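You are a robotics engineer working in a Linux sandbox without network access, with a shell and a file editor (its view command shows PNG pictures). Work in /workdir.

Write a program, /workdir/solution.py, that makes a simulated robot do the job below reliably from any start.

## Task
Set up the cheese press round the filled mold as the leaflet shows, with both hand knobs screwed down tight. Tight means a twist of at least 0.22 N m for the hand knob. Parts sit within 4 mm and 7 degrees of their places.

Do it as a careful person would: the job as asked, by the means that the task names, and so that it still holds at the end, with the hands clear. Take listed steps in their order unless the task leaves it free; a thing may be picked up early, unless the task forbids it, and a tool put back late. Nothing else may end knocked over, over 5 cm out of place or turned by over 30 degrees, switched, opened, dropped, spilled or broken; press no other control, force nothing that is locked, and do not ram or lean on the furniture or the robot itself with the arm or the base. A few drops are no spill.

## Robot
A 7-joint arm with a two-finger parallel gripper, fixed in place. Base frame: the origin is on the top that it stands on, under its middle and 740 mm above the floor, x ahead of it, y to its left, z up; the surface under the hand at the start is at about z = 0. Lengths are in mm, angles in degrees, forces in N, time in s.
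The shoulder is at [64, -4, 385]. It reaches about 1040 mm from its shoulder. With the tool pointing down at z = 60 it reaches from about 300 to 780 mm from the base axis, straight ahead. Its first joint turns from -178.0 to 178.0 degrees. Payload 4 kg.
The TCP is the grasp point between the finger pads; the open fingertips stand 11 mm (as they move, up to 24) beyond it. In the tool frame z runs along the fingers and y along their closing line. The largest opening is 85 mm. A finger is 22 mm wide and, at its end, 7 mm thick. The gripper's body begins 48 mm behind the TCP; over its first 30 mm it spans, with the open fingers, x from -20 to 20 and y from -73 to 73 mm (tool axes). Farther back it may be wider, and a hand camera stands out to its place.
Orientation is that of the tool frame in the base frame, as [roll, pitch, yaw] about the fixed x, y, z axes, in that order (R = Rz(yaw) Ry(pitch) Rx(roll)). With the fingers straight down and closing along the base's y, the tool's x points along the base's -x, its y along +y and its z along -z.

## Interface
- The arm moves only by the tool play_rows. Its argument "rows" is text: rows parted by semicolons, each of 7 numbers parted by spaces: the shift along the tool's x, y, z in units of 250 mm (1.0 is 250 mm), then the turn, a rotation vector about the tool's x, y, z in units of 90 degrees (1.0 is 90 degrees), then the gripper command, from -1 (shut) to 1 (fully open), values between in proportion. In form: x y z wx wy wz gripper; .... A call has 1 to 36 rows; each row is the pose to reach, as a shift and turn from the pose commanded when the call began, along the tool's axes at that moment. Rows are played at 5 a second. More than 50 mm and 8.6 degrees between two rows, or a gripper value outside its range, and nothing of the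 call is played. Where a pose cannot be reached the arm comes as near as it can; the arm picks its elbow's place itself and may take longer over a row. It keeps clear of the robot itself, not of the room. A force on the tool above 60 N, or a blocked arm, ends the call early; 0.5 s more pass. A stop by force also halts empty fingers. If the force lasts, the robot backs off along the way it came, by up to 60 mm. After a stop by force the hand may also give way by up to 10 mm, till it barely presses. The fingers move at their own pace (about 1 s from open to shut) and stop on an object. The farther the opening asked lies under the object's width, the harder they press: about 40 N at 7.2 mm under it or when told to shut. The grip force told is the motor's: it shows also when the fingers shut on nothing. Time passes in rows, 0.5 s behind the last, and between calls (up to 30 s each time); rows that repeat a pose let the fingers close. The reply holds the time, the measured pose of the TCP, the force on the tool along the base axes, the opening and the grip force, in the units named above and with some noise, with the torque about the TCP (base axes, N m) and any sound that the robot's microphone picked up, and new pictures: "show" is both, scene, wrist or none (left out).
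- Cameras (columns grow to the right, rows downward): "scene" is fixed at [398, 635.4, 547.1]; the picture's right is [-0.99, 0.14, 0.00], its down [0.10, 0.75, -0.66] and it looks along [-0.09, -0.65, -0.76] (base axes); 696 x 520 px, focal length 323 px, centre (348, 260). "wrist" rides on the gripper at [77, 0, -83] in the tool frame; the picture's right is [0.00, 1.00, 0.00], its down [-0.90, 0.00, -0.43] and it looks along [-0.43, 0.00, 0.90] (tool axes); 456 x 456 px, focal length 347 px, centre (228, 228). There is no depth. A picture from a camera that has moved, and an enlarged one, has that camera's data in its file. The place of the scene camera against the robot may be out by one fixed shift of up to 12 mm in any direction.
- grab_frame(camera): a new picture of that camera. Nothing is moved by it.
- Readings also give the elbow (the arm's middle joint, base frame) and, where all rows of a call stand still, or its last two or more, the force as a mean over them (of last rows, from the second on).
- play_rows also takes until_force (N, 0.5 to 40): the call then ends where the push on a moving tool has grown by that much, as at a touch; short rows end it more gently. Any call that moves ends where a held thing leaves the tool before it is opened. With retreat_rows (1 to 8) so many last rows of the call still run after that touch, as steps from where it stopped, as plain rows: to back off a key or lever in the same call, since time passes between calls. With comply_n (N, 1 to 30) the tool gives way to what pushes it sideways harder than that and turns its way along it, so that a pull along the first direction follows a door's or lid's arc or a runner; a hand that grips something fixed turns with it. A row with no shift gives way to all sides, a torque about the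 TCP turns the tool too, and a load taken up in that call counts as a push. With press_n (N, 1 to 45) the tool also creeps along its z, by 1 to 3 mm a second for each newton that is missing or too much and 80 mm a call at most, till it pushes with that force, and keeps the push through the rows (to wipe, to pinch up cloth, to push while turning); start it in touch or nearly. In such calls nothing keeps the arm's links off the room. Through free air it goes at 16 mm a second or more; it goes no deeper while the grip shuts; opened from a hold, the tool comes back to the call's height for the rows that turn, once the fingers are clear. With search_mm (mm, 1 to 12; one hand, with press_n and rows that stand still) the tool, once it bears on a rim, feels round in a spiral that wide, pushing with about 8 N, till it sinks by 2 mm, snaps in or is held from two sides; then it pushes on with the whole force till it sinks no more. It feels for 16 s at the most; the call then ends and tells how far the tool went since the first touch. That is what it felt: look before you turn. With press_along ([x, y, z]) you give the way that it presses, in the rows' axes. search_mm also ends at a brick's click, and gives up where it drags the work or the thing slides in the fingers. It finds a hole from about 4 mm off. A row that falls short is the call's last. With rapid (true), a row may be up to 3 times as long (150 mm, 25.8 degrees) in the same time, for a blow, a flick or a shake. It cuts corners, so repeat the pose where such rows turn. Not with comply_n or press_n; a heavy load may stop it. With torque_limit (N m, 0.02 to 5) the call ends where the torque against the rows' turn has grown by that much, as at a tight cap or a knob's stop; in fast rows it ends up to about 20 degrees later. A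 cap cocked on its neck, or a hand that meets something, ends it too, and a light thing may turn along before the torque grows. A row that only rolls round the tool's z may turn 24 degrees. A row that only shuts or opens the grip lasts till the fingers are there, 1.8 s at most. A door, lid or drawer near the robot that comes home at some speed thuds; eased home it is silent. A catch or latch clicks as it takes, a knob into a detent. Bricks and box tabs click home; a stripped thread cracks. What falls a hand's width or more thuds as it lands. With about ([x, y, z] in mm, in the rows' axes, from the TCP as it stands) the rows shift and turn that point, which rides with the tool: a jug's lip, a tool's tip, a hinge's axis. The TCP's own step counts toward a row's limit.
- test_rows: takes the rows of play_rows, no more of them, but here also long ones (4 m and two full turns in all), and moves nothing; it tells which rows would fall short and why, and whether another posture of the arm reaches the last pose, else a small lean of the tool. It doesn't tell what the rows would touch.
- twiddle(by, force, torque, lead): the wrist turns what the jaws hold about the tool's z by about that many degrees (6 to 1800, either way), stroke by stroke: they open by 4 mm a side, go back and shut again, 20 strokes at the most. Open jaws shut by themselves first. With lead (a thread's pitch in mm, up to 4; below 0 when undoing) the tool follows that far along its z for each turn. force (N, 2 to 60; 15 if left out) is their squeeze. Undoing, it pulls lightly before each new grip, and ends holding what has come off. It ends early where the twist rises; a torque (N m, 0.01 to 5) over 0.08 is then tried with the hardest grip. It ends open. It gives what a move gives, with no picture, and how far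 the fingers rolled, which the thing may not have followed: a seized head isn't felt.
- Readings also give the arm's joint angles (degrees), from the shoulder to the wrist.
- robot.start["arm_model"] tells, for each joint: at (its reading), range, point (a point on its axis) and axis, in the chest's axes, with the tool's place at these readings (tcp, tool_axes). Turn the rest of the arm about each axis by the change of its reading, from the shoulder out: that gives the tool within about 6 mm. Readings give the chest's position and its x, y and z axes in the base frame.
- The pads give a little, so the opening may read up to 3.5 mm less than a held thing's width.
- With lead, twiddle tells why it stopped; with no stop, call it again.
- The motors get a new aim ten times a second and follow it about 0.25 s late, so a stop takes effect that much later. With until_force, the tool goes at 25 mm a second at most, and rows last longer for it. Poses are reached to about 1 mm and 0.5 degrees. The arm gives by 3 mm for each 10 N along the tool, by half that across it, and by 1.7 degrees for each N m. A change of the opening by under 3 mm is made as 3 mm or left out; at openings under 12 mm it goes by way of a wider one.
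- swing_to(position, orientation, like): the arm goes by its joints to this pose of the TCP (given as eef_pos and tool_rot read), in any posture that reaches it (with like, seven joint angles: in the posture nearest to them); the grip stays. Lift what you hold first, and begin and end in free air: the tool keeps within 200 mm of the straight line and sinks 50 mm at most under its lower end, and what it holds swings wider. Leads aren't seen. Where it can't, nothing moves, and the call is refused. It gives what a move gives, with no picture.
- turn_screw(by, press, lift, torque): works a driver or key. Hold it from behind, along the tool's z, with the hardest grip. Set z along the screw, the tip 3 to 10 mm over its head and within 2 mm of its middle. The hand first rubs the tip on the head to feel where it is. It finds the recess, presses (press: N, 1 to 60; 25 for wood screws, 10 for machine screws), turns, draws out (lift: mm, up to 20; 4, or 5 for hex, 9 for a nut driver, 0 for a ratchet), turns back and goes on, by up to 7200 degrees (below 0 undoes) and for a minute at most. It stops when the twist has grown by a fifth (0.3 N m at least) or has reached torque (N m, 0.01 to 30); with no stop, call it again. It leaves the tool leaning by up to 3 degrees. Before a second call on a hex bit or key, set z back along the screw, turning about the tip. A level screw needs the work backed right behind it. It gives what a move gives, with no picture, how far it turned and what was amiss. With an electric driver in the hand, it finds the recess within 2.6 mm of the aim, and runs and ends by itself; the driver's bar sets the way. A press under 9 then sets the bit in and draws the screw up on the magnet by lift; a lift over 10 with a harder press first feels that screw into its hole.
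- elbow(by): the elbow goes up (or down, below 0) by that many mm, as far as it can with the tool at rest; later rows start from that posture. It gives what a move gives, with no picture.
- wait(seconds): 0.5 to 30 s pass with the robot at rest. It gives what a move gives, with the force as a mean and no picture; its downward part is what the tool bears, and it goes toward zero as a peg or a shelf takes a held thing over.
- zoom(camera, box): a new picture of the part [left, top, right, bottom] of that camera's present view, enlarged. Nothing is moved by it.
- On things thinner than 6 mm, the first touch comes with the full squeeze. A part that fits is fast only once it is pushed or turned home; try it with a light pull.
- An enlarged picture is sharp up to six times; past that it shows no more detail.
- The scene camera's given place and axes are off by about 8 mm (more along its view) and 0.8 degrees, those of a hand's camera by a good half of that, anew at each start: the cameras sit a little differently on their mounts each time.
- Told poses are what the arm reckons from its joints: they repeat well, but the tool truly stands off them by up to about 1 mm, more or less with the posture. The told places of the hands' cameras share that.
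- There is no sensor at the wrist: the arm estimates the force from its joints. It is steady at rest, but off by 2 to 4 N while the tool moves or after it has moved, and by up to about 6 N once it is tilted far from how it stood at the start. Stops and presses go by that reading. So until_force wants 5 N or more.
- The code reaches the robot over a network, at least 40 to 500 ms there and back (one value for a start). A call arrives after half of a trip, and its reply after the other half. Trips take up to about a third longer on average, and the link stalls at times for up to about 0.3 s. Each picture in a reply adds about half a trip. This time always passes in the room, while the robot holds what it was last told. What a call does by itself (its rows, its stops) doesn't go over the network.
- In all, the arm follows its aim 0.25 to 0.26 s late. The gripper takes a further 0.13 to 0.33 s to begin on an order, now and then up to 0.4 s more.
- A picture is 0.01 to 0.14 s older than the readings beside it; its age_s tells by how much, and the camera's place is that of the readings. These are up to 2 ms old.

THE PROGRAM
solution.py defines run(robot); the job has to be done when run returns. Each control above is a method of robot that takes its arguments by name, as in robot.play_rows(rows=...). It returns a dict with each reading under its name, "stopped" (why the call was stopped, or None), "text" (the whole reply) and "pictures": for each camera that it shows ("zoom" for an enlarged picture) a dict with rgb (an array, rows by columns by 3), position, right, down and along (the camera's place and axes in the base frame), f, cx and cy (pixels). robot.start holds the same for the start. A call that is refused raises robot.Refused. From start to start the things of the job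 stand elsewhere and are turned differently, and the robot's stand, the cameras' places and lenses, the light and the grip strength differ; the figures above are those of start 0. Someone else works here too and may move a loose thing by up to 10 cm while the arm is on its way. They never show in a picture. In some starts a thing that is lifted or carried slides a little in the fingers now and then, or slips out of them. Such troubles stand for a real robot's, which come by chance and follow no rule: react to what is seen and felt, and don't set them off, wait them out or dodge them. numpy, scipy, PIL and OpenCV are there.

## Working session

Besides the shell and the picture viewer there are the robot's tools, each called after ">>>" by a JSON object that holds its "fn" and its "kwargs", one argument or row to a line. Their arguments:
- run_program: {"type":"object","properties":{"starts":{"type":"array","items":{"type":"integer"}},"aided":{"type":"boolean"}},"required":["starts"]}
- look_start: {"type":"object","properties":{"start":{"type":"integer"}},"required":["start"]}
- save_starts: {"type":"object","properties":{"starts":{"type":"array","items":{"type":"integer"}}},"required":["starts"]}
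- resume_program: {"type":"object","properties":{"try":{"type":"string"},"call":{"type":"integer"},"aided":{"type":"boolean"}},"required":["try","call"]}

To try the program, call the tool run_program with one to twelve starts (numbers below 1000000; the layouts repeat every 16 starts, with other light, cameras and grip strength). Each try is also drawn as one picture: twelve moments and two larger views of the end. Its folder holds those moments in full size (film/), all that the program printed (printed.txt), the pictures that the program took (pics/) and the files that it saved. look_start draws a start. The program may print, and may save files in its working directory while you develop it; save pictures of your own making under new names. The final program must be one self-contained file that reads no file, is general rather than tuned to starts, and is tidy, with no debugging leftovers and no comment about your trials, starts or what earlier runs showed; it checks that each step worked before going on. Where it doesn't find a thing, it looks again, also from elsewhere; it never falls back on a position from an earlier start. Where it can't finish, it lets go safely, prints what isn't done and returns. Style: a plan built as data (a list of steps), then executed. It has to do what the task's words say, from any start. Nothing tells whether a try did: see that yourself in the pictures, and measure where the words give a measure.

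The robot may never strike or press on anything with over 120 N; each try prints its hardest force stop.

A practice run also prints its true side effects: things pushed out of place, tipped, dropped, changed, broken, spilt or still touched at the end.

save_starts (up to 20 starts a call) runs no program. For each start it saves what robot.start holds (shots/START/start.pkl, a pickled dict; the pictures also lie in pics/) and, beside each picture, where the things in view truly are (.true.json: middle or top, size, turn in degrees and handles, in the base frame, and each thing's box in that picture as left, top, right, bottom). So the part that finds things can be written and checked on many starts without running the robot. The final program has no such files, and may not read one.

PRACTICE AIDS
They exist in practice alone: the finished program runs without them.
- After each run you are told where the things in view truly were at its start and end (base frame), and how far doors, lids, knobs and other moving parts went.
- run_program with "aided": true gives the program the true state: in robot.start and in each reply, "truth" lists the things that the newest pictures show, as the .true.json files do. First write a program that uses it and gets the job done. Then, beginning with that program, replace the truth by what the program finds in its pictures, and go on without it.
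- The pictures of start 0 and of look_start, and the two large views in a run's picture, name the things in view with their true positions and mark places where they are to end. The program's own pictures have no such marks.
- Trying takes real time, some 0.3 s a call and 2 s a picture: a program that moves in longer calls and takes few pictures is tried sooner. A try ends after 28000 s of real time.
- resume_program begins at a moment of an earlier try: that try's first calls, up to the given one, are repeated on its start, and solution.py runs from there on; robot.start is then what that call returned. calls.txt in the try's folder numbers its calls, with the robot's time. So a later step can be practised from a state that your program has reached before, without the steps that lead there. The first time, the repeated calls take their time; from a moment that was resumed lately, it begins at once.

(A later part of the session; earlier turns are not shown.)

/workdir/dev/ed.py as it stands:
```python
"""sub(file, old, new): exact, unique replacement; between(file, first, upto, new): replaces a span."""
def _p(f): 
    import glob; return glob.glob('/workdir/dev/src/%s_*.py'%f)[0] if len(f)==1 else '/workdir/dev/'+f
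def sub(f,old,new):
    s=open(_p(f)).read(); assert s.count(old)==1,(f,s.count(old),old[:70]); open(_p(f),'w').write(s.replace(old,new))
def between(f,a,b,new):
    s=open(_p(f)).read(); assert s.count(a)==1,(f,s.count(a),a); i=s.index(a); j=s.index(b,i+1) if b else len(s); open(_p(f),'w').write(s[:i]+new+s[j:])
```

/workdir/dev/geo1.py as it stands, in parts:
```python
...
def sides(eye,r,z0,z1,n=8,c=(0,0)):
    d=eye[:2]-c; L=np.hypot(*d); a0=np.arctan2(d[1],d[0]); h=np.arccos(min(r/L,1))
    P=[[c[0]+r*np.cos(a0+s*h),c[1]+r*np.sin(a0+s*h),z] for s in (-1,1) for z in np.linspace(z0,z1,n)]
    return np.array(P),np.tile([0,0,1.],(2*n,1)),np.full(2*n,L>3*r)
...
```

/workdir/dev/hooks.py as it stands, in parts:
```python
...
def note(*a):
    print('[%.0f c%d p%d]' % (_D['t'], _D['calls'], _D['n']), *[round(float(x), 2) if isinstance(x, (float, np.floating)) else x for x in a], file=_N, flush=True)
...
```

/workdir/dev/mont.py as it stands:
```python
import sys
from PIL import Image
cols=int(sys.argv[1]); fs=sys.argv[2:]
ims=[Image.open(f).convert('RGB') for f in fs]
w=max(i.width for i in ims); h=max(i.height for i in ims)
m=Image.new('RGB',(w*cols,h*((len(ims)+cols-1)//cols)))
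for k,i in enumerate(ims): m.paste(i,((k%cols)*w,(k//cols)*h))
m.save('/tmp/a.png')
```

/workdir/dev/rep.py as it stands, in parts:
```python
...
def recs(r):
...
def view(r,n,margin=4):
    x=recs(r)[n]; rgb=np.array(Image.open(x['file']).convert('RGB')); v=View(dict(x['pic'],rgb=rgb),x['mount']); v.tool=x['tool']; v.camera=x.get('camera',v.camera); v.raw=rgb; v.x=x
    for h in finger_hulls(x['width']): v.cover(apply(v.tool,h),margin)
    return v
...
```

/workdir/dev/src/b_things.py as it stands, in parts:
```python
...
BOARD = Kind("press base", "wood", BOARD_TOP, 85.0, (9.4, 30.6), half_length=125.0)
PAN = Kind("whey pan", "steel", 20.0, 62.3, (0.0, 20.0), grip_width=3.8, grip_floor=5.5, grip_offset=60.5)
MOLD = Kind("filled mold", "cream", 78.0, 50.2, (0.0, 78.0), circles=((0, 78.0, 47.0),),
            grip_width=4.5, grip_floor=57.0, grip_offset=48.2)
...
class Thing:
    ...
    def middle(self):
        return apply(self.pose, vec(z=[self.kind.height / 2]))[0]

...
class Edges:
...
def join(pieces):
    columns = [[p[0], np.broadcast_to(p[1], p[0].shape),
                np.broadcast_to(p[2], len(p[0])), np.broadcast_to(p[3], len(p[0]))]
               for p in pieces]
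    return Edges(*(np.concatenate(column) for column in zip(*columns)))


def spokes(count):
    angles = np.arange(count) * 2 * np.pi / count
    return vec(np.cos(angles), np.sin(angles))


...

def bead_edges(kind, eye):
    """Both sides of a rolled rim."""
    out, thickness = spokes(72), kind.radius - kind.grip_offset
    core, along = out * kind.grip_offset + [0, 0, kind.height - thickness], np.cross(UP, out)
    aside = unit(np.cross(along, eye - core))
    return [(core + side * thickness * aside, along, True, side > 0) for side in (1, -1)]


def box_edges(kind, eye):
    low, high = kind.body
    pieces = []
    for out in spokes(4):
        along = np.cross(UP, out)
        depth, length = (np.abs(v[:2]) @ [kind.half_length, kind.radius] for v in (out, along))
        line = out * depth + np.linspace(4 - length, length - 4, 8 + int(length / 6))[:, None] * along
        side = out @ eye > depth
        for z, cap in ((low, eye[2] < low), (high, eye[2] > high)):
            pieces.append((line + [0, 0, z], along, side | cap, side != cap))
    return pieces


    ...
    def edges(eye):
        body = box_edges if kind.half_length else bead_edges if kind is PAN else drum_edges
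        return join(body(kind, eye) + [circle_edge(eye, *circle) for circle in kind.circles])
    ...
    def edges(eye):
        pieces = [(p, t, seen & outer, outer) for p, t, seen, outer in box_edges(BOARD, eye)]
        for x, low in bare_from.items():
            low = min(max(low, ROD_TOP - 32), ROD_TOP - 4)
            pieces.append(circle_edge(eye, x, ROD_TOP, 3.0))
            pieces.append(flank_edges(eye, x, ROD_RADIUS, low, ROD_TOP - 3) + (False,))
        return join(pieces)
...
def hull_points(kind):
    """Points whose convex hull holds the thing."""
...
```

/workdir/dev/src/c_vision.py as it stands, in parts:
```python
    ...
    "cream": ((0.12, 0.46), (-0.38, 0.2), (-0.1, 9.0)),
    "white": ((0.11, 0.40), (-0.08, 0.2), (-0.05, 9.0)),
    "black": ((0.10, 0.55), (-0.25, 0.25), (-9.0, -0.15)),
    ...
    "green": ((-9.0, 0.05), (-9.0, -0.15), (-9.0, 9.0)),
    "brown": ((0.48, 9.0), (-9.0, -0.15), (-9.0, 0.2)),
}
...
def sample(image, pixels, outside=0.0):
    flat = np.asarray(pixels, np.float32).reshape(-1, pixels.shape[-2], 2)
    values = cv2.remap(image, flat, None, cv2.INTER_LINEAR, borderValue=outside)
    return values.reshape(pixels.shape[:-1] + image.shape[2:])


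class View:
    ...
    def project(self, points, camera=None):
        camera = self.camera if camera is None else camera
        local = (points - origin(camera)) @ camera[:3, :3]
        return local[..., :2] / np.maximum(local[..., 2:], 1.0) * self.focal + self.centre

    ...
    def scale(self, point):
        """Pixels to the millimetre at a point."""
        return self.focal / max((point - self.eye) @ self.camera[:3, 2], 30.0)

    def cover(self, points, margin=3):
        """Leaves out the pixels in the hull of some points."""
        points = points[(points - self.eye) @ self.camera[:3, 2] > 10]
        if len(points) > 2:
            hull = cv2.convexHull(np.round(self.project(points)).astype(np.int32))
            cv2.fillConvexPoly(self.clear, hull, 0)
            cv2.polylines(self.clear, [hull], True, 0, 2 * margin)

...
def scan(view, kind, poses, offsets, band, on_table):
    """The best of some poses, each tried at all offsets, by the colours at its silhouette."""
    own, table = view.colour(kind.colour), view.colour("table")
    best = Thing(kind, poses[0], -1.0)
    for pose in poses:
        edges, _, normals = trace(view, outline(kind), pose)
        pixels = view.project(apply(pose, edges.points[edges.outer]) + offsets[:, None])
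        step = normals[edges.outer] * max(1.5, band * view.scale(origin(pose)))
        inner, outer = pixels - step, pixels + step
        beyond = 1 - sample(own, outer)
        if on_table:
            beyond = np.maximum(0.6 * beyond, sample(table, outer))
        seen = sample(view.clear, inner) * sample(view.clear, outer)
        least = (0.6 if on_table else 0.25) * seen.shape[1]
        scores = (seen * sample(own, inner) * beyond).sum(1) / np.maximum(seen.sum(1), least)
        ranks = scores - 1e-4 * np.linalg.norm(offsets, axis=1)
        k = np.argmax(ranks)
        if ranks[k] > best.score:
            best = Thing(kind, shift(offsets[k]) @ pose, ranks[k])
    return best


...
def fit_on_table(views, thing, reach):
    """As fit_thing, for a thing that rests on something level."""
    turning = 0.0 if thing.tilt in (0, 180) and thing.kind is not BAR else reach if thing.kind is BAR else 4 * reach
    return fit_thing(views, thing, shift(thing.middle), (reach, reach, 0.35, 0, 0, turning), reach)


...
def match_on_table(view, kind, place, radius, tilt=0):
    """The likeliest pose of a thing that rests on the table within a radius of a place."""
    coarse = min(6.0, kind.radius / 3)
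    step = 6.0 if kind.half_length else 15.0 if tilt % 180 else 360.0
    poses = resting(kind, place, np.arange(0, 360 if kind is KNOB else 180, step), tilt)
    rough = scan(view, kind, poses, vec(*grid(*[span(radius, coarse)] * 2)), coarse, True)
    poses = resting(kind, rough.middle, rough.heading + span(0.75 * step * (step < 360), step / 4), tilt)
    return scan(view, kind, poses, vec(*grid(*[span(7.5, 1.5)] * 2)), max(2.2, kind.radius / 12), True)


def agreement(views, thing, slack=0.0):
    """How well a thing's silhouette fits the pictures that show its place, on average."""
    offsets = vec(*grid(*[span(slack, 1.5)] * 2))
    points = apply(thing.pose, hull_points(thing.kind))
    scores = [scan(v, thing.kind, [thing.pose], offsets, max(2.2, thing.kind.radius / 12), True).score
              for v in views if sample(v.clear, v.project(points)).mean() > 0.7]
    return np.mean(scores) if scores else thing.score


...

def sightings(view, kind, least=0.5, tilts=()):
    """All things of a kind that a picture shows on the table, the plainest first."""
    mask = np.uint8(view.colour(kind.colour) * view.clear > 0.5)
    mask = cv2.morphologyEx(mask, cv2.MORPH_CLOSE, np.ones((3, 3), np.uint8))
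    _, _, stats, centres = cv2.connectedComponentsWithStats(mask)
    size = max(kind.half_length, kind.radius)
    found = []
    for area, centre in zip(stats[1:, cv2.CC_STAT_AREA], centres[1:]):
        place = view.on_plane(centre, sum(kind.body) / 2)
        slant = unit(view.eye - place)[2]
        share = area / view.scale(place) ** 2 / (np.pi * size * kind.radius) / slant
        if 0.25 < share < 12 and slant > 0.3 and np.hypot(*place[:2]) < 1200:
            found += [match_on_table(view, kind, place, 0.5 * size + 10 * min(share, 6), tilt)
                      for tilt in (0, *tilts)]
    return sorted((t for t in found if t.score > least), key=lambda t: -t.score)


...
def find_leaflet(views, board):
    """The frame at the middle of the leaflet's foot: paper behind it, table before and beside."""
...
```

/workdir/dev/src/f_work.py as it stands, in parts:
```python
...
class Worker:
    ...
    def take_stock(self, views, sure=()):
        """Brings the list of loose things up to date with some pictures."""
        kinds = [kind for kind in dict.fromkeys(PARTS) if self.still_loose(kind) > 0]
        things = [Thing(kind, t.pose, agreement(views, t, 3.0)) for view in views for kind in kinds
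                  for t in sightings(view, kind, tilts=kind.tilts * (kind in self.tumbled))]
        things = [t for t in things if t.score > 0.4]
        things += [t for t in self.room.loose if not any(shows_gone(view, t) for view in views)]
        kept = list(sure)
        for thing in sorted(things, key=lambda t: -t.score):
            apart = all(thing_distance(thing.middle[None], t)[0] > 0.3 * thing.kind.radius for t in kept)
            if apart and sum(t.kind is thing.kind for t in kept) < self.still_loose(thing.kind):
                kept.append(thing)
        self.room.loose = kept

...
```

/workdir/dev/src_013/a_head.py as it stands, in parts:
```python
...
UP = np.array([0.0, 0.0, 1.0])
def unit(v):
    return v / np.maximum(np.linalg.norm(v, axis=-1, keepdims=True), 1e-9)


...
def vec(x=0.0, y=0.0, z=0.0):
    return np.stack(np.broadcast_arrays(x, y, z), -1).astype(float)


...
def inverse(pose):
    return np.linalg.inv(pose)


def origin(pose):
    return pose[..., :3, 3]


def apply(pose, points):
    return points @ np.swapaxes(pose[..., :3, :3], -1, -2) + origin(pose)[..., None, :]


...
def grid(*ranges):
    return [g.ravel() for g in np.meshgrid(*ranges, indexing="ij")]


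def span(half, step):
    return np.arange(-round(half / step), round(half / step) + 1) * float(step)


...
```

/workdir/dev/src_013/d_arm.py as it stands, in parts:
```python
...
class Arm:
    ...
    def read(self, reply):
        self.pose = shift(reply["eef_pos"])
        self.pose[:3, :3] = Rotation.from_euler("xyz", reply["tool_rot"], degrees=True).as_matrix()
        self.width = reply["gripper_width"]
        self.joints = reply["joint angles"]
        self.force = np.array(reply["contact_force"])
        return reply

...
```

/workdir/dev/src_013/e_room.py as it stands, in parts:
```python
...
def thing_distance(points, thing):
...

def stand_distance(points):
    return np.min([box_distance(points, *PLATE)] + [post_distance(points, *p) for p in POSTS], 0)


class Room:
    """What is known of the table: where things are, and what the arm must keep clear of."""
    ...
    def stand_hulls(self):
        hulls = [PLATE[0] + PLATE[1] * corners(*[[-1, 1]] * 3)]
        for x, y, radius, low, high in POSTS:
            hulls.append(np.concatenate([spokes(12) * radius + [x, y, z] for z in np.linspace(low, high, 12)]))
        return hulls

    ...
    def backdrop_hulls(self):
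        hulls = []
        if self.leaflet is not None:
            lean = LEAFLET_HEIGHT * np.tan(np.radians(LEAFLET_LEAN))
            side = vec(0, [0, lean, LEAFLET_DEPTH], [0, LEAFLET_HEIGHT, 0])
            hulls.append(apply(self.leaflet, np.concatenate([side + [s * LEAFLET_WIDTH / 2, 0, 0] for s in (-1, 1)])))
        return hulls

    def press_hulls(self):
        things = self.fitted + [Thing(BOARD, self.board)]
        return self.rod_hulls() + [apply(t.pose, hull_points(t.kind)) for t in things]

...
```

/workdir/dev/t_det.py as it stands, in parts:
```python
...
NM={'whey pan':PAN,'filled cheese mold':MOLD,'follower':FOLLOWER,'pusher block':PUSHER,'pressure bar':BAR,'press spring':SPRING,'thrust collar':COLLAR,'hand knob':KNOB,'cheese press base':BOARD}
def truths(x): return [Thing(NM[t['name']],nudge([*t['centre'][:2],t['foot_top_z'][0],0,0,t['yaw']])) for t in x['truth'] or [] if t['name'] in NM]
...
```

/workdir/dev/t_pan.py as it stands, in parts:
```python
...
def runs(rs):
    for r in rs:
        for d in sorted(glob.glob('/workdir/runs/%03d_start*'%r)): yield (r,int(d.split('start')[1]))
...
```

```bash
cd /workdir/dev; cat > tr.py <<'E'
"""tr.py run start name: where a thing truly was, each time that it changed."""
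exec(open('/workdir/dev/rep.py').read())
r=(int(sys.argv[1]),int(sys.argv[2])); last=None
for n,x in recs(r).items():
    now=[(t['centre'],t['yaw'],t.get('tilt')) for t in x['truth'] or [] if any(a in t['name'] for a in sys.argv[3:])]
    if now and now!=last: print(n,x['by'],now); last=now
E
python3 tr.py 14 36 base | head -20;  python3 tr.py 14 32 base | head; grep -vE "STEP|survey" ../runs/014_start36/notes.log | sed -n 8,34p | cut -c1-150; python3 tr.py 14 36 pan | head
```

```text
2 find_press/carry_out [([518.0, -8.0, 108.0], -45.0, 0)]
14 bring_over/lower_onto [([518.0, -9.0, 108.0], -45.0, 0)]
15 bring_over/lower_onto [([518.0, -8.0, 108.0], -45.0, 0)]
68 bring_over/lower_onto [([493.0, -1.0, 119.0], -40.0, 6)]
69 bring_over/lower_onto [([472.0, 8.0, 128.0], -35.0, 12)]
70 look_at_table/search [([454.0, 30.0, 108.0], -39.0, 0)]
2 find_press/carry_out [([372.0, 360.0, 108.0], 0.0, 0)]
73 bring_over/lower_onto [([373.0, 351.0, 117.0], -5.0, 5)]
74 take_knob/tighten [([386.0, 360.0, 108.0], 0.0, 0)]
77 take_knob/tighten [([388.0, 362.0, 108.0], 1.0, 0)]
81 take_knob/tighten [([389.0, 363.0, 108.0], 2.0, 0)]
83 take_knob/tighten [([391.0, 361.0, 108.0], 3.0, 0)]
89 take_knob/tighten [([391.0, 362.0, 108.0], 3.0, 0)]
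93 take_knob/tighten [([392.0, 362.0, 108.0], 3.0, 0)]
95 take_knob/tighten [([392.0, 362.0, 108.0], 2.0, 0)]
97 take_knob/tighten [([393.0, 362.0, 108.0], 2.0, 0)]
[58 c36 p12] before closing True 0.31 0.37 [-0.17  0.28 -0.01]
[60 c37 p12] gripped whey pan 3.7 True 0.0
[70 c41 p13] in hand whey pan [0.44 0.54 0.57 0.59] [ 0.45 -0.3  -0.04] [-0.2   0.44 -0.48]
[70 c41 p13] press 0.6 [-0.   -0.59 -0.01] [ 0.    0.   -0.02]
[73 c43 p13] lined up [ 0.31 -0.24  1.03] [ 0.9 -1.1 -0.2]
[74 c44 p13] lowered 44.03 [0.21 0.26] [ 0.1 -0.9 -0.8]
[92 c45 p13]    ! ['mean force: [0.13, -1.01, 5.47]', 'the tool went since the first touch: [-2.5, -3.3, -1.2]']
[92 c45 p13] searched 40.97
[92 c45 p13] SETBACK the whey pan did not go down to its place
[98 c50 p14] in hand whey pan [0.22 0.5  0.53 0.5 ] [-0.85 -0.17 -0.96] [  0.05 -12.62   0.01]
[98 c50 p14] press 0.6 [-0.    0.05  0.  ] [0. 0. 0.]
[104 c54 p14] lined up [-0.6  -0.15  0.45] [ 2.  -1.2  3.8]
[105 c55 p14] lowered 42.7 [-0.6  -0.65] [ 1.8 -0.8 -0.3]
[123 c56 p14]    ! ['mean force: [0.09, 0.17, 5.58]', 'the tool went since the first touch: [0.2, 0.6, -1.0]']
[123 c56 p14] searched 41.62
[123 c56 p14] SETBACK the whey pan did not go down to its place
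[131 c61 p15] in hand whey pan [0.41 0.5  0.53 0.55] [ 0.48  0.36 -0.31] [ 0.12  0.56 -0.41]
[131 c61 p15] press 0.65 [ 0.   -0.03 -0.  ] [0. 0. 0.]
[136 c65 p15] lined up [ 0.51  0.11 -0.09] [-0.5  0.3  2.1]
[137 c66 p15] lowered 45.94 [0.31 0.31] [-0.1 -0.1 -0.5]
[154 c67 p15]    ! ['mean force: [-0.11, -0.79, 6.52]', 'the tool went since the first touch: [-0.5, -0.8, -1.0]']
[154 c67 p15] searched 44.15
[154 c67 p15] SETBACK the whey pan did not go down to its place
[158 c70 p15] SETBACK the way was cut short
[164 c74 p16] in hand whey pan [0.34 0.54 0.51 0.51] [-2.72 -0.25 11.91] [ 0.08 -2.63  0.03]
[164 c74 p16] press 0.6 [-0.    0.08  0.  ] [0. 0. 0.]
[168 c77 p16] lined up [-0.05  0.39 -0.44] [ 0.4  0.4 -2.5]
2 find_press/carry_out [([370.0, 146.0, 10.0], 123.0, 0)]
13 bring_over/lower_onto [([519.0, -7.0, 59.0], 10.0, 6)]
14 bring_over/lower_onto [([517.0, -7.0, 56.0], 10.0, 8)]
15 bring_over/lower_onto [([519.0, -10.0, 55.0], 10.0, 6)]
16 bring_over/lower_onto [([520.0, -8.0, 56.0], 10.0, 6)]
17 add_part/carry_out [([518.0, -8.0, 45.0], 9.0, 2)]
18 add_part/carry_out [([518.0, -9.0, 43.0], 9.0, 0)]
45 add_part/carry_out [([519.0, -9.0, 43.0], 9.0, 0)]
68 bring_over/lower_onto [([489.0, 2.0, 53.0], 15.0, 6)]
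69 bring_over/lower_onto [([463.0, 15.0, 64.0], 19.0, 12)]
```

```bash
cd /workdir/runs; grep -vE "STEP|survey" 014_start32/notes.log | awk '{split($3,a,/[p\]]/); if (a[2]>=66 && a[2]<=78) print}' | cut -c1-170
```

```text
[396 c244 p66] placed 0.92 1.0 [ 90.34  -0.32 197.  ] [ 90.58   0.03 197.12] 0.06
[400 c247 p67] measured hand knob 0.91 0.73 [1.74 0.43 0.12]
[405 c250 p68] before closing True 0.71 0.75 [-0.15  0.25  0.16]
[408 c251 p68] gripped hand knob 40.2 True 0.0
[414 c255 p69] in hand hand knob [0.66 0.67 0.66 0.66] [-0.51 -0.02  0.49] [ 0.55 -0.14  0.  ]
[414 c255 p69] press 0.64 [ 0.22 -1.44  0.03] [ 0.    0.   -0.05]
[419 c259 p69] lined up [-0.02  0.53 -1.32] [0.7 0.2 1. ]
[420 c260 p69] lowered 214.78 [-0.32  0.63] [-0.1  0.1  2. ]
[425 c261 p69] started 145.7 214.78 213.88 [-2.3 -3.1  5.5] [63.2, 26.3, 6.7, 105.2, -3.5, 48.8, -141.0]
[426 c262 p69] pulled False 213.88 [-3.1 -4.1 -0.6]
[492 c264 p69] twiddle 720.0 212.7 None [-0.86  0.27 30.1 ]
[556 c266 p69] twiddle 720.0 210.2 None [-1.16  0.47 29.5 ]
[592 c268 p69] twiddle 345.0 209.0 None [-0.56 -0.23 28.  ]
[602 c274 p70] measured hand knob 0.96 0.75 [-0.63 -1.97  0.1 ]
[607 c277 p71] before closing True 0.72 0.73 [ 0.14  0.19 -0.17]
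[609 c278 p71] gripped hand knob 39.9 True 0.0
[616 c282 p72] in hand hand knob [0.71 0.71 0.57 0.52] [-0.46  0.08  0.31] [ 0.51 -0.13 -0.  ]
[616 c282 p72] press 0.82 [0.16 1.29 0.  ] [0.   0.   0.06]
[618 c284 p72] lined up [-0.18  0.26  0.01] [ 0.2 -0.4  0.1]
[620 c285 p72] lowered 214.21 [-0.58  0.36] [ 0.7 -0.4  1.2]
[625 c286 p72] started 167.0 214.21 213.41 [-3.  -0.9  4.8] [64.1, 43.5, 40.3, 81.9, -29.2, 65.0, -141.7]
[627 c287 p72] pulled True 213.51 [-2.2  0.  -6.5]
[627 c287 p72] SETBACK the hand knob did not take the thread
[640 c295 p73] in hand hand knob [0.23 0.61 0.75 0.77] [0.33 0.2  7.84] [-1.11  1.89 -0.  ]
[640 c295 p73] press 0.11 [ 0.13 -0.41  0.  ] [ 0.    0.   -0.02]
[645 c299 p73] lined up [0.8  0.14 3.07] [  6.6  -1.4 -10.8]
[647 c300 p73] lowered 217.98 [9.1  0.04] [  4.7   2.6 -10.6]
[664 c301 p73]    ! ['mean force: [2.28, 0.61, 8.66]', 'the tool went since the first touch: [-0.5, 0.2, -1.1]']
[664 c301 p73] searched 213.31
[669 c302 p73] started 166.9 213.31 212.37 [3.8 1.7 5.1] [62.6, 43.9, 40.0, 79.4, -28.9, 66.2, -141.9]
[671 c303 p73] pulled False 212.37 [-1.  -1.4 -4.3]
[735 c305 p73] twiddle 720.0 212.63 None [13.36  1.14 35.77]
[800 c307 p73] twiddle 720.0 210.13 None [13.16  1.04 34.17]
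[833 c309 p73] twiddle 326.0 209.0 None [13.46  1.24 34.3 ]
[843 c315 p74] knob 0.08 [-0.02 -0.1   0.61]
[894 c317 p74] twiddle 416.0 207.55 the twist at the wrist rose to the torque asked for [13.26  0.74 30.75]
[902 c323 p75] knob 0.03 [ 0.07  0.04 -0.92]
[941 c325 p75] twiddle 221.0 208.23 the twist at the wrist rose to the torque asked for [13.34  0.37 34.27]
[947 c331 p76] knob 0.08 [ 0.13 -0.05 -0.46]
[987 c333 p76] twiddle 43.0 207.4 the grip shut on nothing [-11.74 -11.56  35.2 ]
[994 c339 p77] knob 0.07 [-0.08  0.01 -0.47]
[1001 c341 p77] twiddle 0.0 208.23 the jaws are shut, and hold nothing [ 2.14 -2.23 47.37]
[1008 c347 p78] knob 0.09 [-0.05 -0.01  1.84]
[1040 c349 p78] twiddle 40.0 207.27 the grip shut on nothing [-17.24  -7.46  31.93]
```

```bash
cd /workdir/dev; cat > /tmp/t.py <<'E'
exec(open('/workdir/dev/t_pan.py').read().split("if __name__=='__main__':\n    both")[0])
INV={v.name:k for k,v in NM.items()}
from collections import defaultdict
O=defaultdict(list)
for r in runs([10,13,14]):
    for n,x in recs(r).items():
        if x['held'] and 'bring_over' in x['by']:
            P=x['tool']@x['held'][1]; k=KINDS[x['held'][0]]; m=Thing(k,P).middle
            T=[t for t in x['truth'] or [] if t['name']==INV[k.name] and np.linalg.norm(np.array(t['centre'])-m)<25]
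            if T:
                d=(np.array(T[0]['centre'])-m)@x['tool'][:3,:3]; d[1]*=np.sign(x['held'][1][1,3]) or 1
                O[k.name].append([T[0]['tilt'],*d,x['width']])
for k,a in O.items():
    a=np.array(a); print(k,'tilts',a[:,0].astype(int).tolist()); print('    dxyz,width: median',np.median(a[:,1:],0),'sd',a[:,1:].std(0))
print(np.array(O['whey pan']))
E
python3 /tmp/t.py
```

```text
whey pan tilts [1, 0, 0, 2, 0, 7, 0, 2, 6, 8, 6, 6, 12, 1, 0]
    dxyz,width: median [-0.3  -0.81  1.35  4.1 ] sd [1.23 0.46 6.93 0.95]
filled mold tilts [1, 1, 0, 1, 1, 0, 0, 1, 1, 1, 1, 1]
    dxyz,width: median [-0.62 -0.71  0.52  5.  ] sd [0.72 0.49 0.89 0.33]
follower tilts [0, 0, 0, 0, 0, 0, 0, 3, 0, 0, 0, 0, 0]
    dxyz,width: median [-0.06  0.05 -0.22 21.9 ] sd [2.01 0.57 5.17 0.19]
pusher block tilts [0, 0, 0, 0, 0, 0, 0, 0, 0, 0, 0, 0]
    dxyz,width: median [ 0.09  0.24 -0.15 47.8 ] sd [0.41 0.53 0.78 0.56]
pressure bar tilts [0, 0, 0, 0, 0, 0, 0, 0, 0, 0, 3, 3]
    dxyz,width: median [-0.2  -0.13 -0.78 36.  ] sd [0.52 0.43 1.14 0.08]
spring tilts [0, 0, 0, 0, 0, 0, 0, 0, 0, 0, 0, 0, 0, 0, 0, 0, 0, 0, 0, 0, 0, 0]
    dxyz,width: median [-0.8   0.09  0.   17.65] sd [0.71 0.36 0.38 0.34]
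thrust collar tilts [0, 0, 0, 0, 0, 0, 0, 0, 0, 0, 0, 0, 0, 0, 0, 0, 0, 0, 0, 0, 180, 0]
    dxyz,width: median [ 0.29  0.1  -0.34 27.95] sd [0.51 0.42 0.5  0.29]
hand knob tilts [0, 0, 1, 1, 0, 0, 0, 0, 0, 0, 2, 0, 0, 0, 4, 0, 6, 11, 0, 1, 1, 0, 0, 0, 0, 0, 0]
    dxyz,width: median [-0.48  0.06  0.05 40.2 ] sd [2.23 0.47 5.19 0.49]
[[ 1.    0.12 -1.39 -0.67  2.9 ]
 [ 0.   -0.54 -0.37  1.13  4.3 ]
 [ 0.    1.51 -0.31  1.35  4.4 ]
 [ 2.    1.41 -0.79  2.08  5.2 ]
 [ 0.   -0.3  -1.09  0.07  5.3 ]
 [ 7.   -0.45 -0.5  -0.15  4.1 ]
 [ 0.    1.19 -0.36 -0.33  3.1 ]
 [ 2.    0.17 -1.15  4.48  3.1 ]
 [ 6.   -1.28 -1.36 14.4   3.1 ]
 [ 8.   -1.58 -1.66 17.08  3.1 ]
 [ 6.   -2.24 -0.64 17.24  3.1 ]
 [ 6.   -2.82 -1.72 17.15  3.1 ]
 [12.   -1.32 -0.45  6.69  5.3 ]
 [ 1.   -0.16 -1.21  1.19  5.3 ]
 [ 0.   -0.   -0.81 -0.04  4.8 ]]
```

```bash
cd /workdir/runs; cat > ../dev/seg.sh <<'E'
#!/bin/sh
# seg.sh rundir firstpic lastpic
grep -vE "STEP|survey" /workdir/runs/$1/notes.log | awk -v x=$2 -v y=$3 '{split($3,a,/[p\]]/); if (a[2]>=x && a[2]<=y) print}' | tr -s ' ' | cut -c1-${W:-150}
E
sh ../dev/seg.sh 014_start11 24 28; echo;  sh ../dev/seg.sh 014_start46 40 45; cd ../dev; python3 tr.py 14 11 follower | sed -n 3,12p; python3 tr.py 14 46 bar | tail -8; grep -h -E "\] press " ../runs/014_start{8,11,44,46}/notes.log | cut -d' ' -f5 | paste -sd' '
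```

```text
[153 c83 p24] before closing True 0.9 1.0 [ 0.19 -0.1 -0.28]
[157 c85 p24] gripped follower 21.6 True 0.0
[165 c89 p25] in hand follower [0.27 0.54 0.55 0.53] [ 4.69 0.1 10.32] [ -0. -11.3 0. ]
[165 c89 p25] press 0.95 [ 0.21 -0.21 -0.01] [0. 0. 0.05]
[172 c93 p25] lined up [-0.45 0.28 -0.5 ] [-0.7 0.3 -0.9]
[174 c94 p25] lowered 99.32 [ 1.05 -0.92] [-0.5 -0.7 -1.3]
[192 c95 p25] ! ['mean force: [-0.89, -0.61, 6.41]', 'the tool went since the first touch: [-3.7, -2.6, -0.3]']
[192 c95 p25] searched 95.82
[192 c95 p25] SETBACK the follower did not go down to its place
[201 c101 p26] in hand follower [0.38 0.86 0.84 0.86] [-7.72 -0.03 8.65] [0.87 3.58 0.04]
[201 c101 p26] press 0.97 [-0.25 0.66 0.05] [ 0. 0. -0.04]
[207 c105 p26] lined up [ 0.64 0.61 -0.58] [-1.7 -0.6 -0.8]
[209 c106 p26] lowered 114.42 [0.84 0.81] [-1.5 0. 1. ]
[220 c107 p26] ! ['mean force: [-2.33, 0.52, 5.72]', 'the tool went since the first touch: [0.1, 1.5, -28.1]', 'stopped in row 2: it sank and bears ag
[220 c107 p26] searched 86.0
[220 c108 p27] press 0.95 [-0.01 -1.01 0.02] [0. 0. 0.03]
[224 c111 p28] placed 0.73 0.83 [-0.16 -0.62 87. ] [-0.55 -0.49 86.86] 1.53

[217 c141 p40] measured pressure bar 0.94 1.0 [ 0.12 -0.53 -0.23]
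[222 c144 p41] before closing True 1.0 0.98 [ 0.32 -0.29 -0.26]
[225 c145 p41] gripped pressure bar 36.0 True 0.0
[231 c149 p42] in hand pressure bar [0.95 0.91 0.98 0.98] [0.06 0.14 0.03] [0.37 0.43 0.02]
[231 c149 p42] press 0.99 [0.08 0.17 0.01] [ 0. 0. -0.04]
[237 c153 p42] lined up [-0.65 0.23 -0.93] [ 0.4 1.4 -3.5]
[241 c154 p42] lowered 176.56 [-0.05 0.33] [ 0.4 1.8 -1.3]
[244 c155 p42] ! ['mean force: [0.71, -0.02, 3.18]', 'the tool went since the first touch: [0.0, -1.5, -12.4]', 'stopped in row 2: it sank and bears a
[244 c155 p42] searched 161.29
[244 c155 p42] SETBACK the pressure bar did not go down to its place
[253 c162 p43] in hand pressure bar [0.98 0.88 0.95 0.95] [0.15 0.11 0.35] [ 0.24 -2.11 -0.03]
[253 c162 p43] press 0.99 [0.01 0.13 0.02] [ 0. 0. -0.02]
[256 c164 p43] lined up [-0.06 -0.18 -0.18] [ 1.1 0.7 -0.3]
[263 c165 p43] lowered 143.14 [ 0.94 -0.18] [ 0.9 -0.2 0. ]
[263 c166 p44] press 1.0 [ 0.17 -0.26 -0.06] [0. 0. 0.03]
[267 c169 p45] placed 0.83 0.97 [ 0.87 0.03 145. ] [ 0.47 0.39 144.93] 0.18
23 look_at_table/measure [([407.0, 19.0, 19.0], -171.0, 0)]
25 bring_over/lower_onto [([527.0, -260.0, 137.0], 146.0, 0)]
26 bring_over/lower_onto [([523.0, -257.0, 146.0], 161.0, 3)]
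27 add_part/carry_out [([529.0, -259.0, 106.0], 162.0, 0)]
47 add_part/carry_out [([530.0, -259.0, 106.0], 162.0, 0)]
55 add_part/carry_out [([529.0, -259.0, 106.0], 162.0, 0)]
86 take_knob/tighten [([529.0, -259.0, 105.0], 162.0, 0)]
45 add_part/carry_out [([423.0, 310.0, 154.0], -180.0, 0)]
52 add_part/carry_out [([422.0, 310.0, 155.0], 180.0, 2)]
53 add_part/carry_out [([423.0, 310.0, 154.0], 180.0, 0)]
60 add_part/carry_out [([422.0, 310.0, 156.0], 180.0, 5)]
65 add_part/carry_out [([422.0, 310.0, 154.0], 180.0, 0)]
82 take_knob/tighten [([422.0, 310.0, 154.0], -180.0, 1)]
83 take_knob/tighten [([422.0, 311.0, 153.0], 180.0, 0)]
84 take_knob/tighten [([422.0, 311.0, 153.0], -180.0, 0)]
0.65 0.6 1.0 0.85 0.98 0.87 0.95 0.98 0.94 1.06 0.88 0.75 0.96 1.01 0.84 0.58 0.94 1.01 0.79 0.86 0.65 0.65 1.0 0.9 0.95 0.97 0.95 0.89 0.98 1.0 1.0 0.94 0.86 0.87 0.88 0.94 1.0 0.88 0.8 1.0 0.91 0.6 0.6 1.0 0.85 0.97 0.97 0.92 0.95 0.96 1.02 0.87 0.95 0.85 0.95 0.88 0.74 0.88 0.72 0.76 0.82 0.65 0.6 1.0 0.85 0.95 1.0 0.92 0.96 0.99 0.99 1.0 0.91 0.83 0.94 0.95 0.91 0.77 0.97 0.99 0.87 0.93
```

```bash
cd /workdir/dev; python3 mont.py 4 ../runs/014_start11/v0{24,25,26}.jpg ../runs/014_start46/v026.jpg ../runs/014_start36/v0{12,13,14}.jpg ../runs/014_start46/v013.jpg
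```

```text
(no output)
```

View /tmp/a.png

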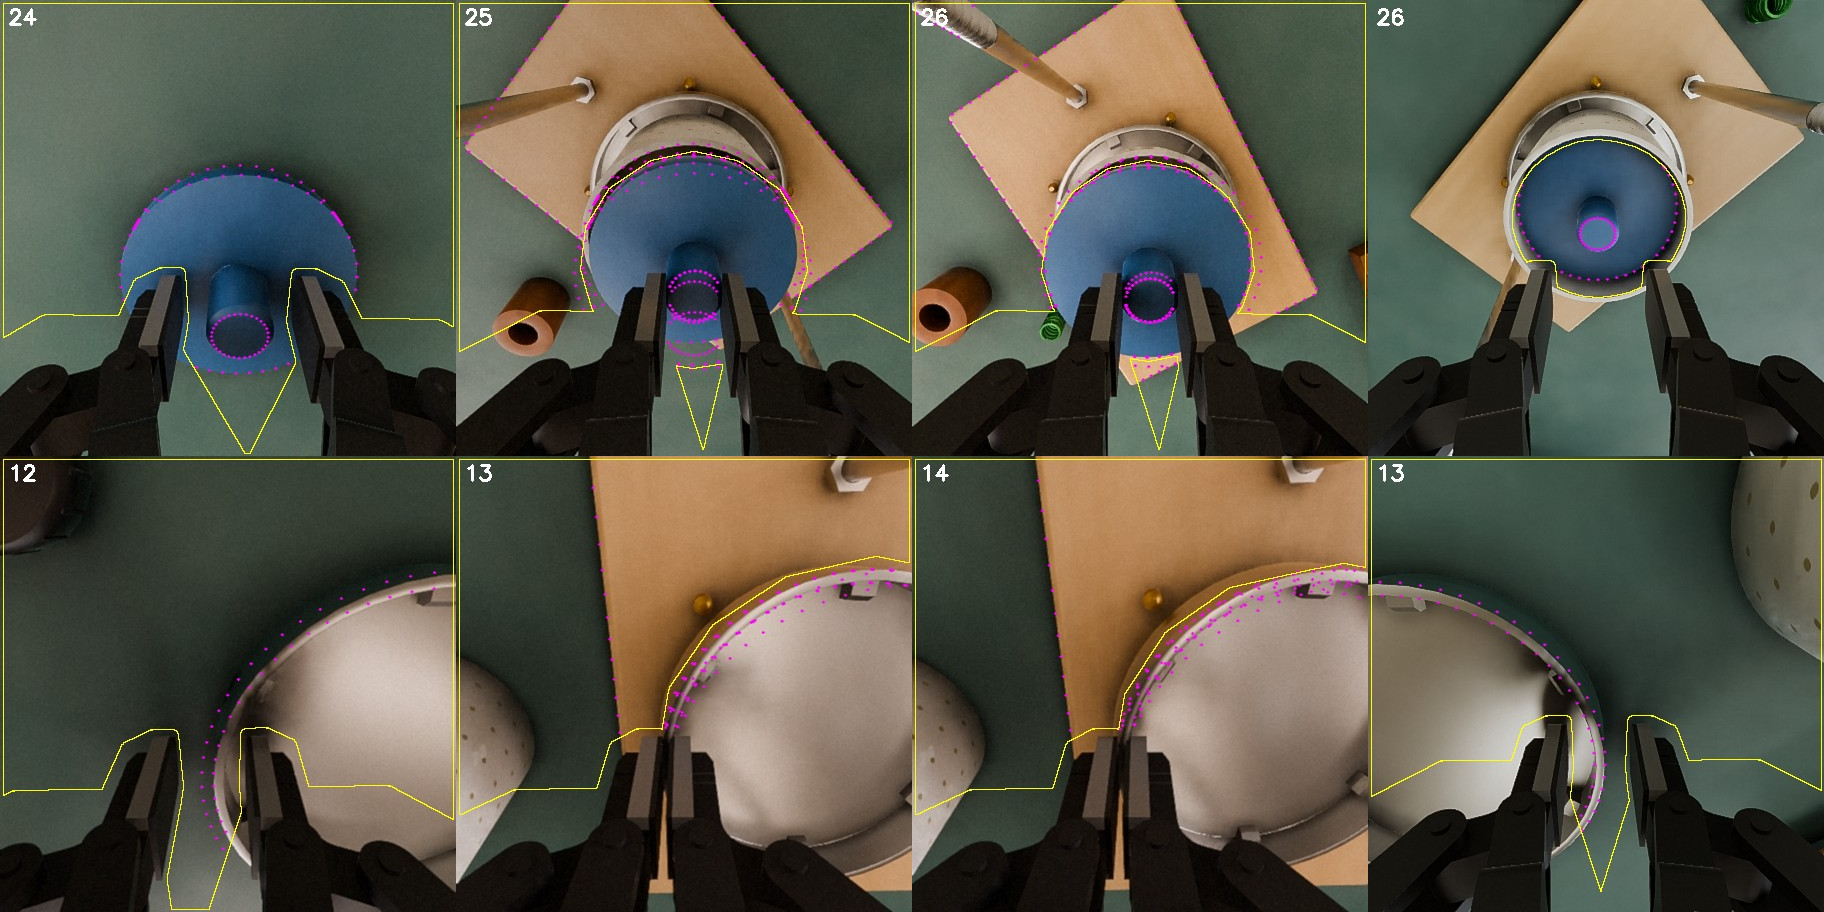

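```bash
cd /workdir/dev; cat > /tmp/e.py <<'E'
import sys; sys.path.insert(0,'/workdir/dev')
from ed import *
between('b','def bead_edges(','def box_edges(','''def bead_edges(kind, eye):
    """The outer side of a rolled rim."""
    out, thickness = spokes(72), kind.radius - kind.grip_offset
    core, along = out * kind.grip_offset + [0, 0, kind.height - thickness], np.cross(UP, out)
    return [(core + thickness * unit(np.cross(along, eye - core)), along, True, True)]


''')
sub('c','"brown": ((0.48, 9.0), (-9.0, -0.15), (-9.0, 0.2)),','"brown": ((0.40, 9.0), (-9.0, 0.0), (-9.0, 0.3)),')
sub('c','"white": ((0.11, 0.40), (-0.08, 0.2), (-0.05, 9.0)),','"white": ((0.10, 0.40), (-0.1, 0.2), (-0.15, 9.0)),')
sub('c','vec(*grid(*[span(7.5, 1.5)] * 2)), max(2.2, kind.radius / 12), True)','vec(*grid(*[span(7.5, 1.5)] * 2)), 7.0 if kind is BOARD else 2.2, True)')
sub('c','''    scores = [scan(v, thing.kind, [thing.pose], offsets, max(2.2, thing.kind.radius / 12), True).score
              for v in views if sample(v.clear, v.project(points)).mean() > 0.7]
    return np.mean(scores) if scores else thing.score
''','''    shown = np.array([sample(v.clear, v.project(points)).mean() for v in views])
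    scores = [scan(v, thing.kind, [thing.pose], offsets, 2.2, True).score * share
              for v, share in zip(views, shown) if share > 0.5]
    return np.sum(scores) / shown[shown > 0.5].sum() if scores else thing.score
''')
sub('e','def stand_distance(points):','''def overlap(first, second):
    """Whether two things would stand in each other's way."""
    return any(thing_distance(apply(a.pose, hull_points(a.kind) * [0.7, 0.7, 0.5]), b).min() < 0
               for a, b in ((first, second), (second, first))) or np.linalg.norm(first.middle - second.middle) < 12


def stand_distance(points):''')
sub('f','''            apart = all(thing_distance(thing.middle[None], t)[0] > 0.3 * thing.kind.radius for t in kept)
''','''            apart = not any(overlap(thing, t) for t in kept)
''')
E
python3 /tmp/e.py; cat > t_sur.py <<'E'
exec(open('/workdir/dev/t_pan.py').read().split("if __name__=='__main__':\n    both")[0])
import time
for r in runs([int(a) for a in sys.argv[1:]]):
    R=recs(r); later=[x for x in R.values() if x['leaflet'] is not None]; sur=[n for n,x in R.items() if x['by'].startswith('survey')]
    if not sur: continue
    last=R[sur[-1]]; w=Worker.__new__(Worker); w.room=Room(); w.held=None; w.tumbled=set(); w.room.board=last['board']
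    ns=[n for n,x in R.items() if x['by'].startswith('calibrate')][-4:]+sur[:2]; V=[]
    for n in ns:
        v=view(r,n,20 if n not in sur else 4); v.camera=v.camera@inverse(v.x['mount'])@last['mount']; V.append(v)
    w.room.leaflet=find_leaflet(V,w.room.board)[1]
    for v in V:
        for h in w.room.stand_hulls()+w.room.press_hulls()+w.room.backdrop_hulls(): v.cover(h)
    t0=time.time(); w.take_stock(V); T=[]
    for v in V:
        for t in truths(v.x):
            if t.kind is not BOARD and not any(np.linalg.norm(t.middle-u.middle)<5 for u in T): T.append(t)
    out=[]
    for t in T:
        m=[g for g in w.room.loose if g.kind is t.kind and np.linalg.norm(g.middle-t.middle)<15]
        out.append('%s %s'%(t.kind.name[-3:],'%.2f'%m[0].score if m else 'MISS(%.2f)'%agreement(V,t,3.)))
    F=[(g.kind.name,round(g.score,2)) for g in w.room.loose if not any(g.kind is t.kind and np.linalg.norm(g.middle-t.middle)<15 for t in T)]
    mold=[t for t in T if t.kind is MOLD]; fp=max([agreement(V,t,3.) for v in V for t in sightings(v,PAN) if mold and np.linalg.norm(t.middle-mold[0].middle)<50],default=0)
    print(r[1],' '.join(sorted(out)),F or '','fp%.2f'%fp,'%.1fs'%(time.time()-t0),flush=True)
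E
python3 t_sur.py 13 14
```

```text
11 bar 0.58 ing 0.88 ing 0.88 lar 0.74 lar 0.75 nob 0.91 nob 0.99 ock 0.64 old 0.84 pan 0.59 wer 0.87  fp0.30 2.0s
2 bar 0.68 ing 0.88 ing 0.90 lar 0.84 lar 0.87 nob 0.92 nob 0.99 ock 0.67 old 0.88 pan 0.68 wer 0.87  fp0.00 2.2s
6 bar 0.66 ing 0.87 ing 0.90 lar 0.64 lar 0.70 nob 0.84 nob 0.94 ock 0.77 old 0.70 pan 0.56 wer 0.85  fp0.53 1.6s
8 bar 0.60 ing 0.94 ing 0.95 lar MISS(0.00) lar MISS(0.00) nob 0.98 nob 0.99 ock 0.73 old 0.78 pan 0.60 wer 0.83  fp0.00 2.1s
9 bar 0.63 ing 0.88 ing 0.94 lar 0.69 lar 0.90 nob 0.94 nob 0.97 ock 0.69 old 0.86 pan 0.56 wer 0.78  fp0.00 1.4s
11 bar 0.59 ing 0.88 ing 0.89 lar 0.73 lar 0.76 nob 0.93 nob 0.98 ock 0.64 old 0.85 pan 0.60 wer 0.79  fp0.30 1.9s
32 bar 0.51 ing 0.91 ing MISS(0.00) lar 0.61 lar 0.61 nob 0.94 nob 0.94 ock MISS(0.00) old MISS(0.54) pan MISS(0.47) wer 0.70 [('whey pan', np.float64(0.56))] fp0.56 1.6s
33 bar 0.71 ing 0.92 ing 0.93 lar 0.83 lar 0.88 nob 0.82 nob 0.93 ock 0.73 old 0.91 pan 0.55 wer 0.88  fp0.33 1.9s
35 bar 0.62 ing 0.85 ing 0.87 lar 0.66 lar 0.71 nob 0.94 nob 0.95 ock 0.68 old 0.63 pan 0.56 wer 0.77  fp0.47 2.1s
36 bar 0.52 ing 0.81 ing 0.88 lar 0.62 lar 0.62 nob 0.86 nob 0.89 ock 0.64 old 0.69 pan 0.57 wer 0.80  fp0.28 1.7s
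39 bar 0.58 ing 0.84 ing 0.90 lar 0.65 lar 0.76 nob 0.95 nob 0.97 ock 0.62 old 0.65 pan MISS(0.43) wer 0.81  fp0.00 1.6s
42 bar 0.60 ing 0.92 ing 0.94 lar 0.65 lar 0.68 nob 0.92 nob 0.97 ock 0.58 old 0.82 pan 0.60 wer 0.91  fp0.26 1.5s
44 bar 0.65 ing 0.67 ing 0.87 lar 0.65 lar 0.69 nob 0.90 nob 0.98 ock 0.67 old 0.70 pan 0.43 wer 0.77  fp0.18 1.8s
45 bar 0.57 ing 0.73 ing 0.74 lar 0.61 lar 0.69 nob 0.92 nob 0.97 ock 0.60 old 0.71 pan MISS(0.46) wer 0.84  fp0.35 1.6s
46 bar 0.72 ing 0.84 ing 0.90 lar 0.83 lar MISS(0.00) nob 0.92 nob 0.97 ock 0.71 old 0.83 pan 0.83 wer 0.86  fp0.16 2.0s
47 bar MISS(0.00) ing 0.73 ing 0.92 lar 0.63 lar 0.76 nob 0.79 nob 0.86 ock 0.66 old 0.62 pan 0.60 wer 0.73  fp0.58 1.5s
8 bar 0.61 ing 0.95 ing 0.95 lar MISS(0.00) lar MISS(0.00) nob 0.98 nob 0.99 ock 0.74 old 0.80 pan 0.58 wer 0.85  fp0.00 1.9s
```

```bash
cd /workdir/dev; cat > /tmp/e.py <<'E'
import sys; sys.path.insert(0,'/workdir/dev')
from ed import *
sub('c','step = normals[edges.outer] * max(1.5, band * view.scale(origin(pose)))','step = normals[edges.outer] * max(2.3, band * view.scale(origin(pose)))')
between('c','def agreement(','def sightings(','''def verified(views, thing):
    """A thing fitted to all pictures that show its place, scored by its edges and its colours there."""
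    points = apply(thing.pose, hull_points(thing.kind))
    shown = np.array([sample(v.clear, v.project(points)).mean() for v in views])
    views = [v for v, share in zip(views, shown) if share >= min(0.6, shown.max())]
    thing = fit_on_table(views, thing, 3.0)
    offsets = vec(*grid(*[span(1.5, 1.5)] * 2))
    colours = np.mean([scan(v, thing.kind, [thing.pose], offsets, 2.2, True).score for v in views])
    return Thing(thing.kind, thing.pose, np.sqrt(max(thing.score * colours, 0)))


def likeliest_rest(views, kind, place):
    """Which way up a thing lies near a place, from pictures taken from different sides."""
    found = [verified(views, match_on_table(view, kind, place, 30, tilt))
             for tilt in (0, *kind.tilts) for view in views]
    note("rests", [(t.tilt, round(float(t.score), 2)) for t in found])
    return max(found, key=lambda t: t.score)


''')
sub('c','def sightings(view, kind, least=0.5, tilts=()):','def sightings(view, kind, least=0.45, tilts=()):')
sub('f','''        things = [Thing(kind, t.pose, agreement(views, t, 3.0)) for view in views for kind in kinds
''','''        things = [verified(views, t) for view in views for kind in kinds
''')
sub('f','if t.score > 0.4]','if t.score > 0.5]')
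sub('t_sur.py','agreement(V,t,3.)))','verified(V,t).score))')
sub('t_sur.py','[agreement(V,t,3.) for','[verified(V,t).score for')
E
python3 /tmp/e.py; python3 t_sur.py 13 14
```

```text
11 bar 0.88 ing 0.89 ing 0.91 lar 0.91 lar 0.94 nob 0.91 nob 0.94 ock 0.90 old 0.92 pan 0.79 wer 0.97  fp0.41 2.7s
2 bar 0.89 ing 0.90 ing 0.90 lar 0.93 lar 0.99 nob 0.87 nob 0.91 ock 0.89 old 0.97 pan 0.86 wer 0.98  fp0.56 3.5s
6 bar 0.92 ing 0.90 ing 0.90 lar 0.86 lar 0.92 nob 0.88 nob 0.91 ock 0.96 old 0.93 pan 0.83 wer 0.97  fp0.54 2.9s
8 bar 0.91 ing 0.91 ing 0.91 lar MISS(0.00) lar MISS(0.40) nob 0.90 nob 0.92 ock 0.94 old 0.91 pan 0.85 wer 0.95  fp0.28 3.1s
9 bar 0.89 ing 0.89 ing 0.89 lar 0.91 lar 0.95 nob 0.89 nob 0.93 ock 0.93 old 0.98 pan 0.83 wer 0.95  fp0.54 2.5s
11 bar 0.87 ing 0.88 ing 0.91 lar 0.94 lar 0.94 nob 0.90 nob 0.94 ock 0.91 old 0.92 pan 0.78 wer 0.93  fp0.41 2.8s
32 bar 0.84 ing 0.90 ing MISS(0.00) lar 0.83 lar 0.84 nob 0.89 nob 0.89 ock MISS(0.00) old 0.88 pan 0.75 wer 0.90  fp0.58 2.8s
33 bar 0.72 ing 0.86 ing 0.91 lar 0.90 lar 0.93 nob 0.84 nob 0.86 ock 0.99 old 0.94 pan 0.80 wer 0.93  fp0.42 3.1s
35 bar 0.79 ing 0.84 ing 0.87 lar 0.73 lar 0.75 nob 0.87 nob 0.92 ock 0.85 old 0.93 pan 0.75 wer 0.96  fp0.38 3.1s
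36 bar 0.84 ing 0.87 ing 0.91 lar 0.74 lar 0.77 nob 0.86 nob 0.89 ock 0.77 old 0.80 pan 0.83 wer 0.93  fp0.35 3.3s
39 bar 0.87 ing 0.86 ing 0.90 lar 0.90 lar 0.98 nob 0.92 nob 0.93 ock 0.87 old 0.92 pan 0.61 wer 0.98  fp0.41 2.8s
42 bar 0.88 ing 0.91 ing 0.91 lar 0.86 lar 0.87 nob 0.91 nob 0.93 ock 0.98 old 0.94 pan 0.89 wer 0.95  fp0.38 2.9s
44 bar 0.81 ing 0.88 ing 0.98 lar 0.78 lar 0.91 nob 0.88 nob 0.90 ock 0.87 old 0.81 pan 0.60 wer 0.81  fp0.35 2.7s
45 bar 0.86 ing 0.81 ing 0.90 lar 0.89 lar 0.89 nob 0.87 nob 0.95 ock 0.86 old 0.85 pan 0.77 wer 0.93  fp0.41 2.4s
46 bar 0.91 ing 0.87 ing 0.92 lar 0.88 lar MISS(0.00) nob 0.90 nob 0.95 ock 0.96 old 0.91 pan 0.99 wer 0.96  fp0.39 3.0s
47 bar MISS(0.56) ing 0.90 ing 0.93 lar 0.88 lar 0.89 nob 0.85 nob 0.86 ock 0.90 old 0.91 pan 0.85 wer 0.92  fp0.35 2.7s
8 bar 0.91 ing 0.92 ing 0.92 lar MISS(0.00) lar MISS(0.40) nob 0.89 nob 0.93 ock 0.94 old 0.92 pan 0.86 wer 0.95  fp0.27 2.9s
```

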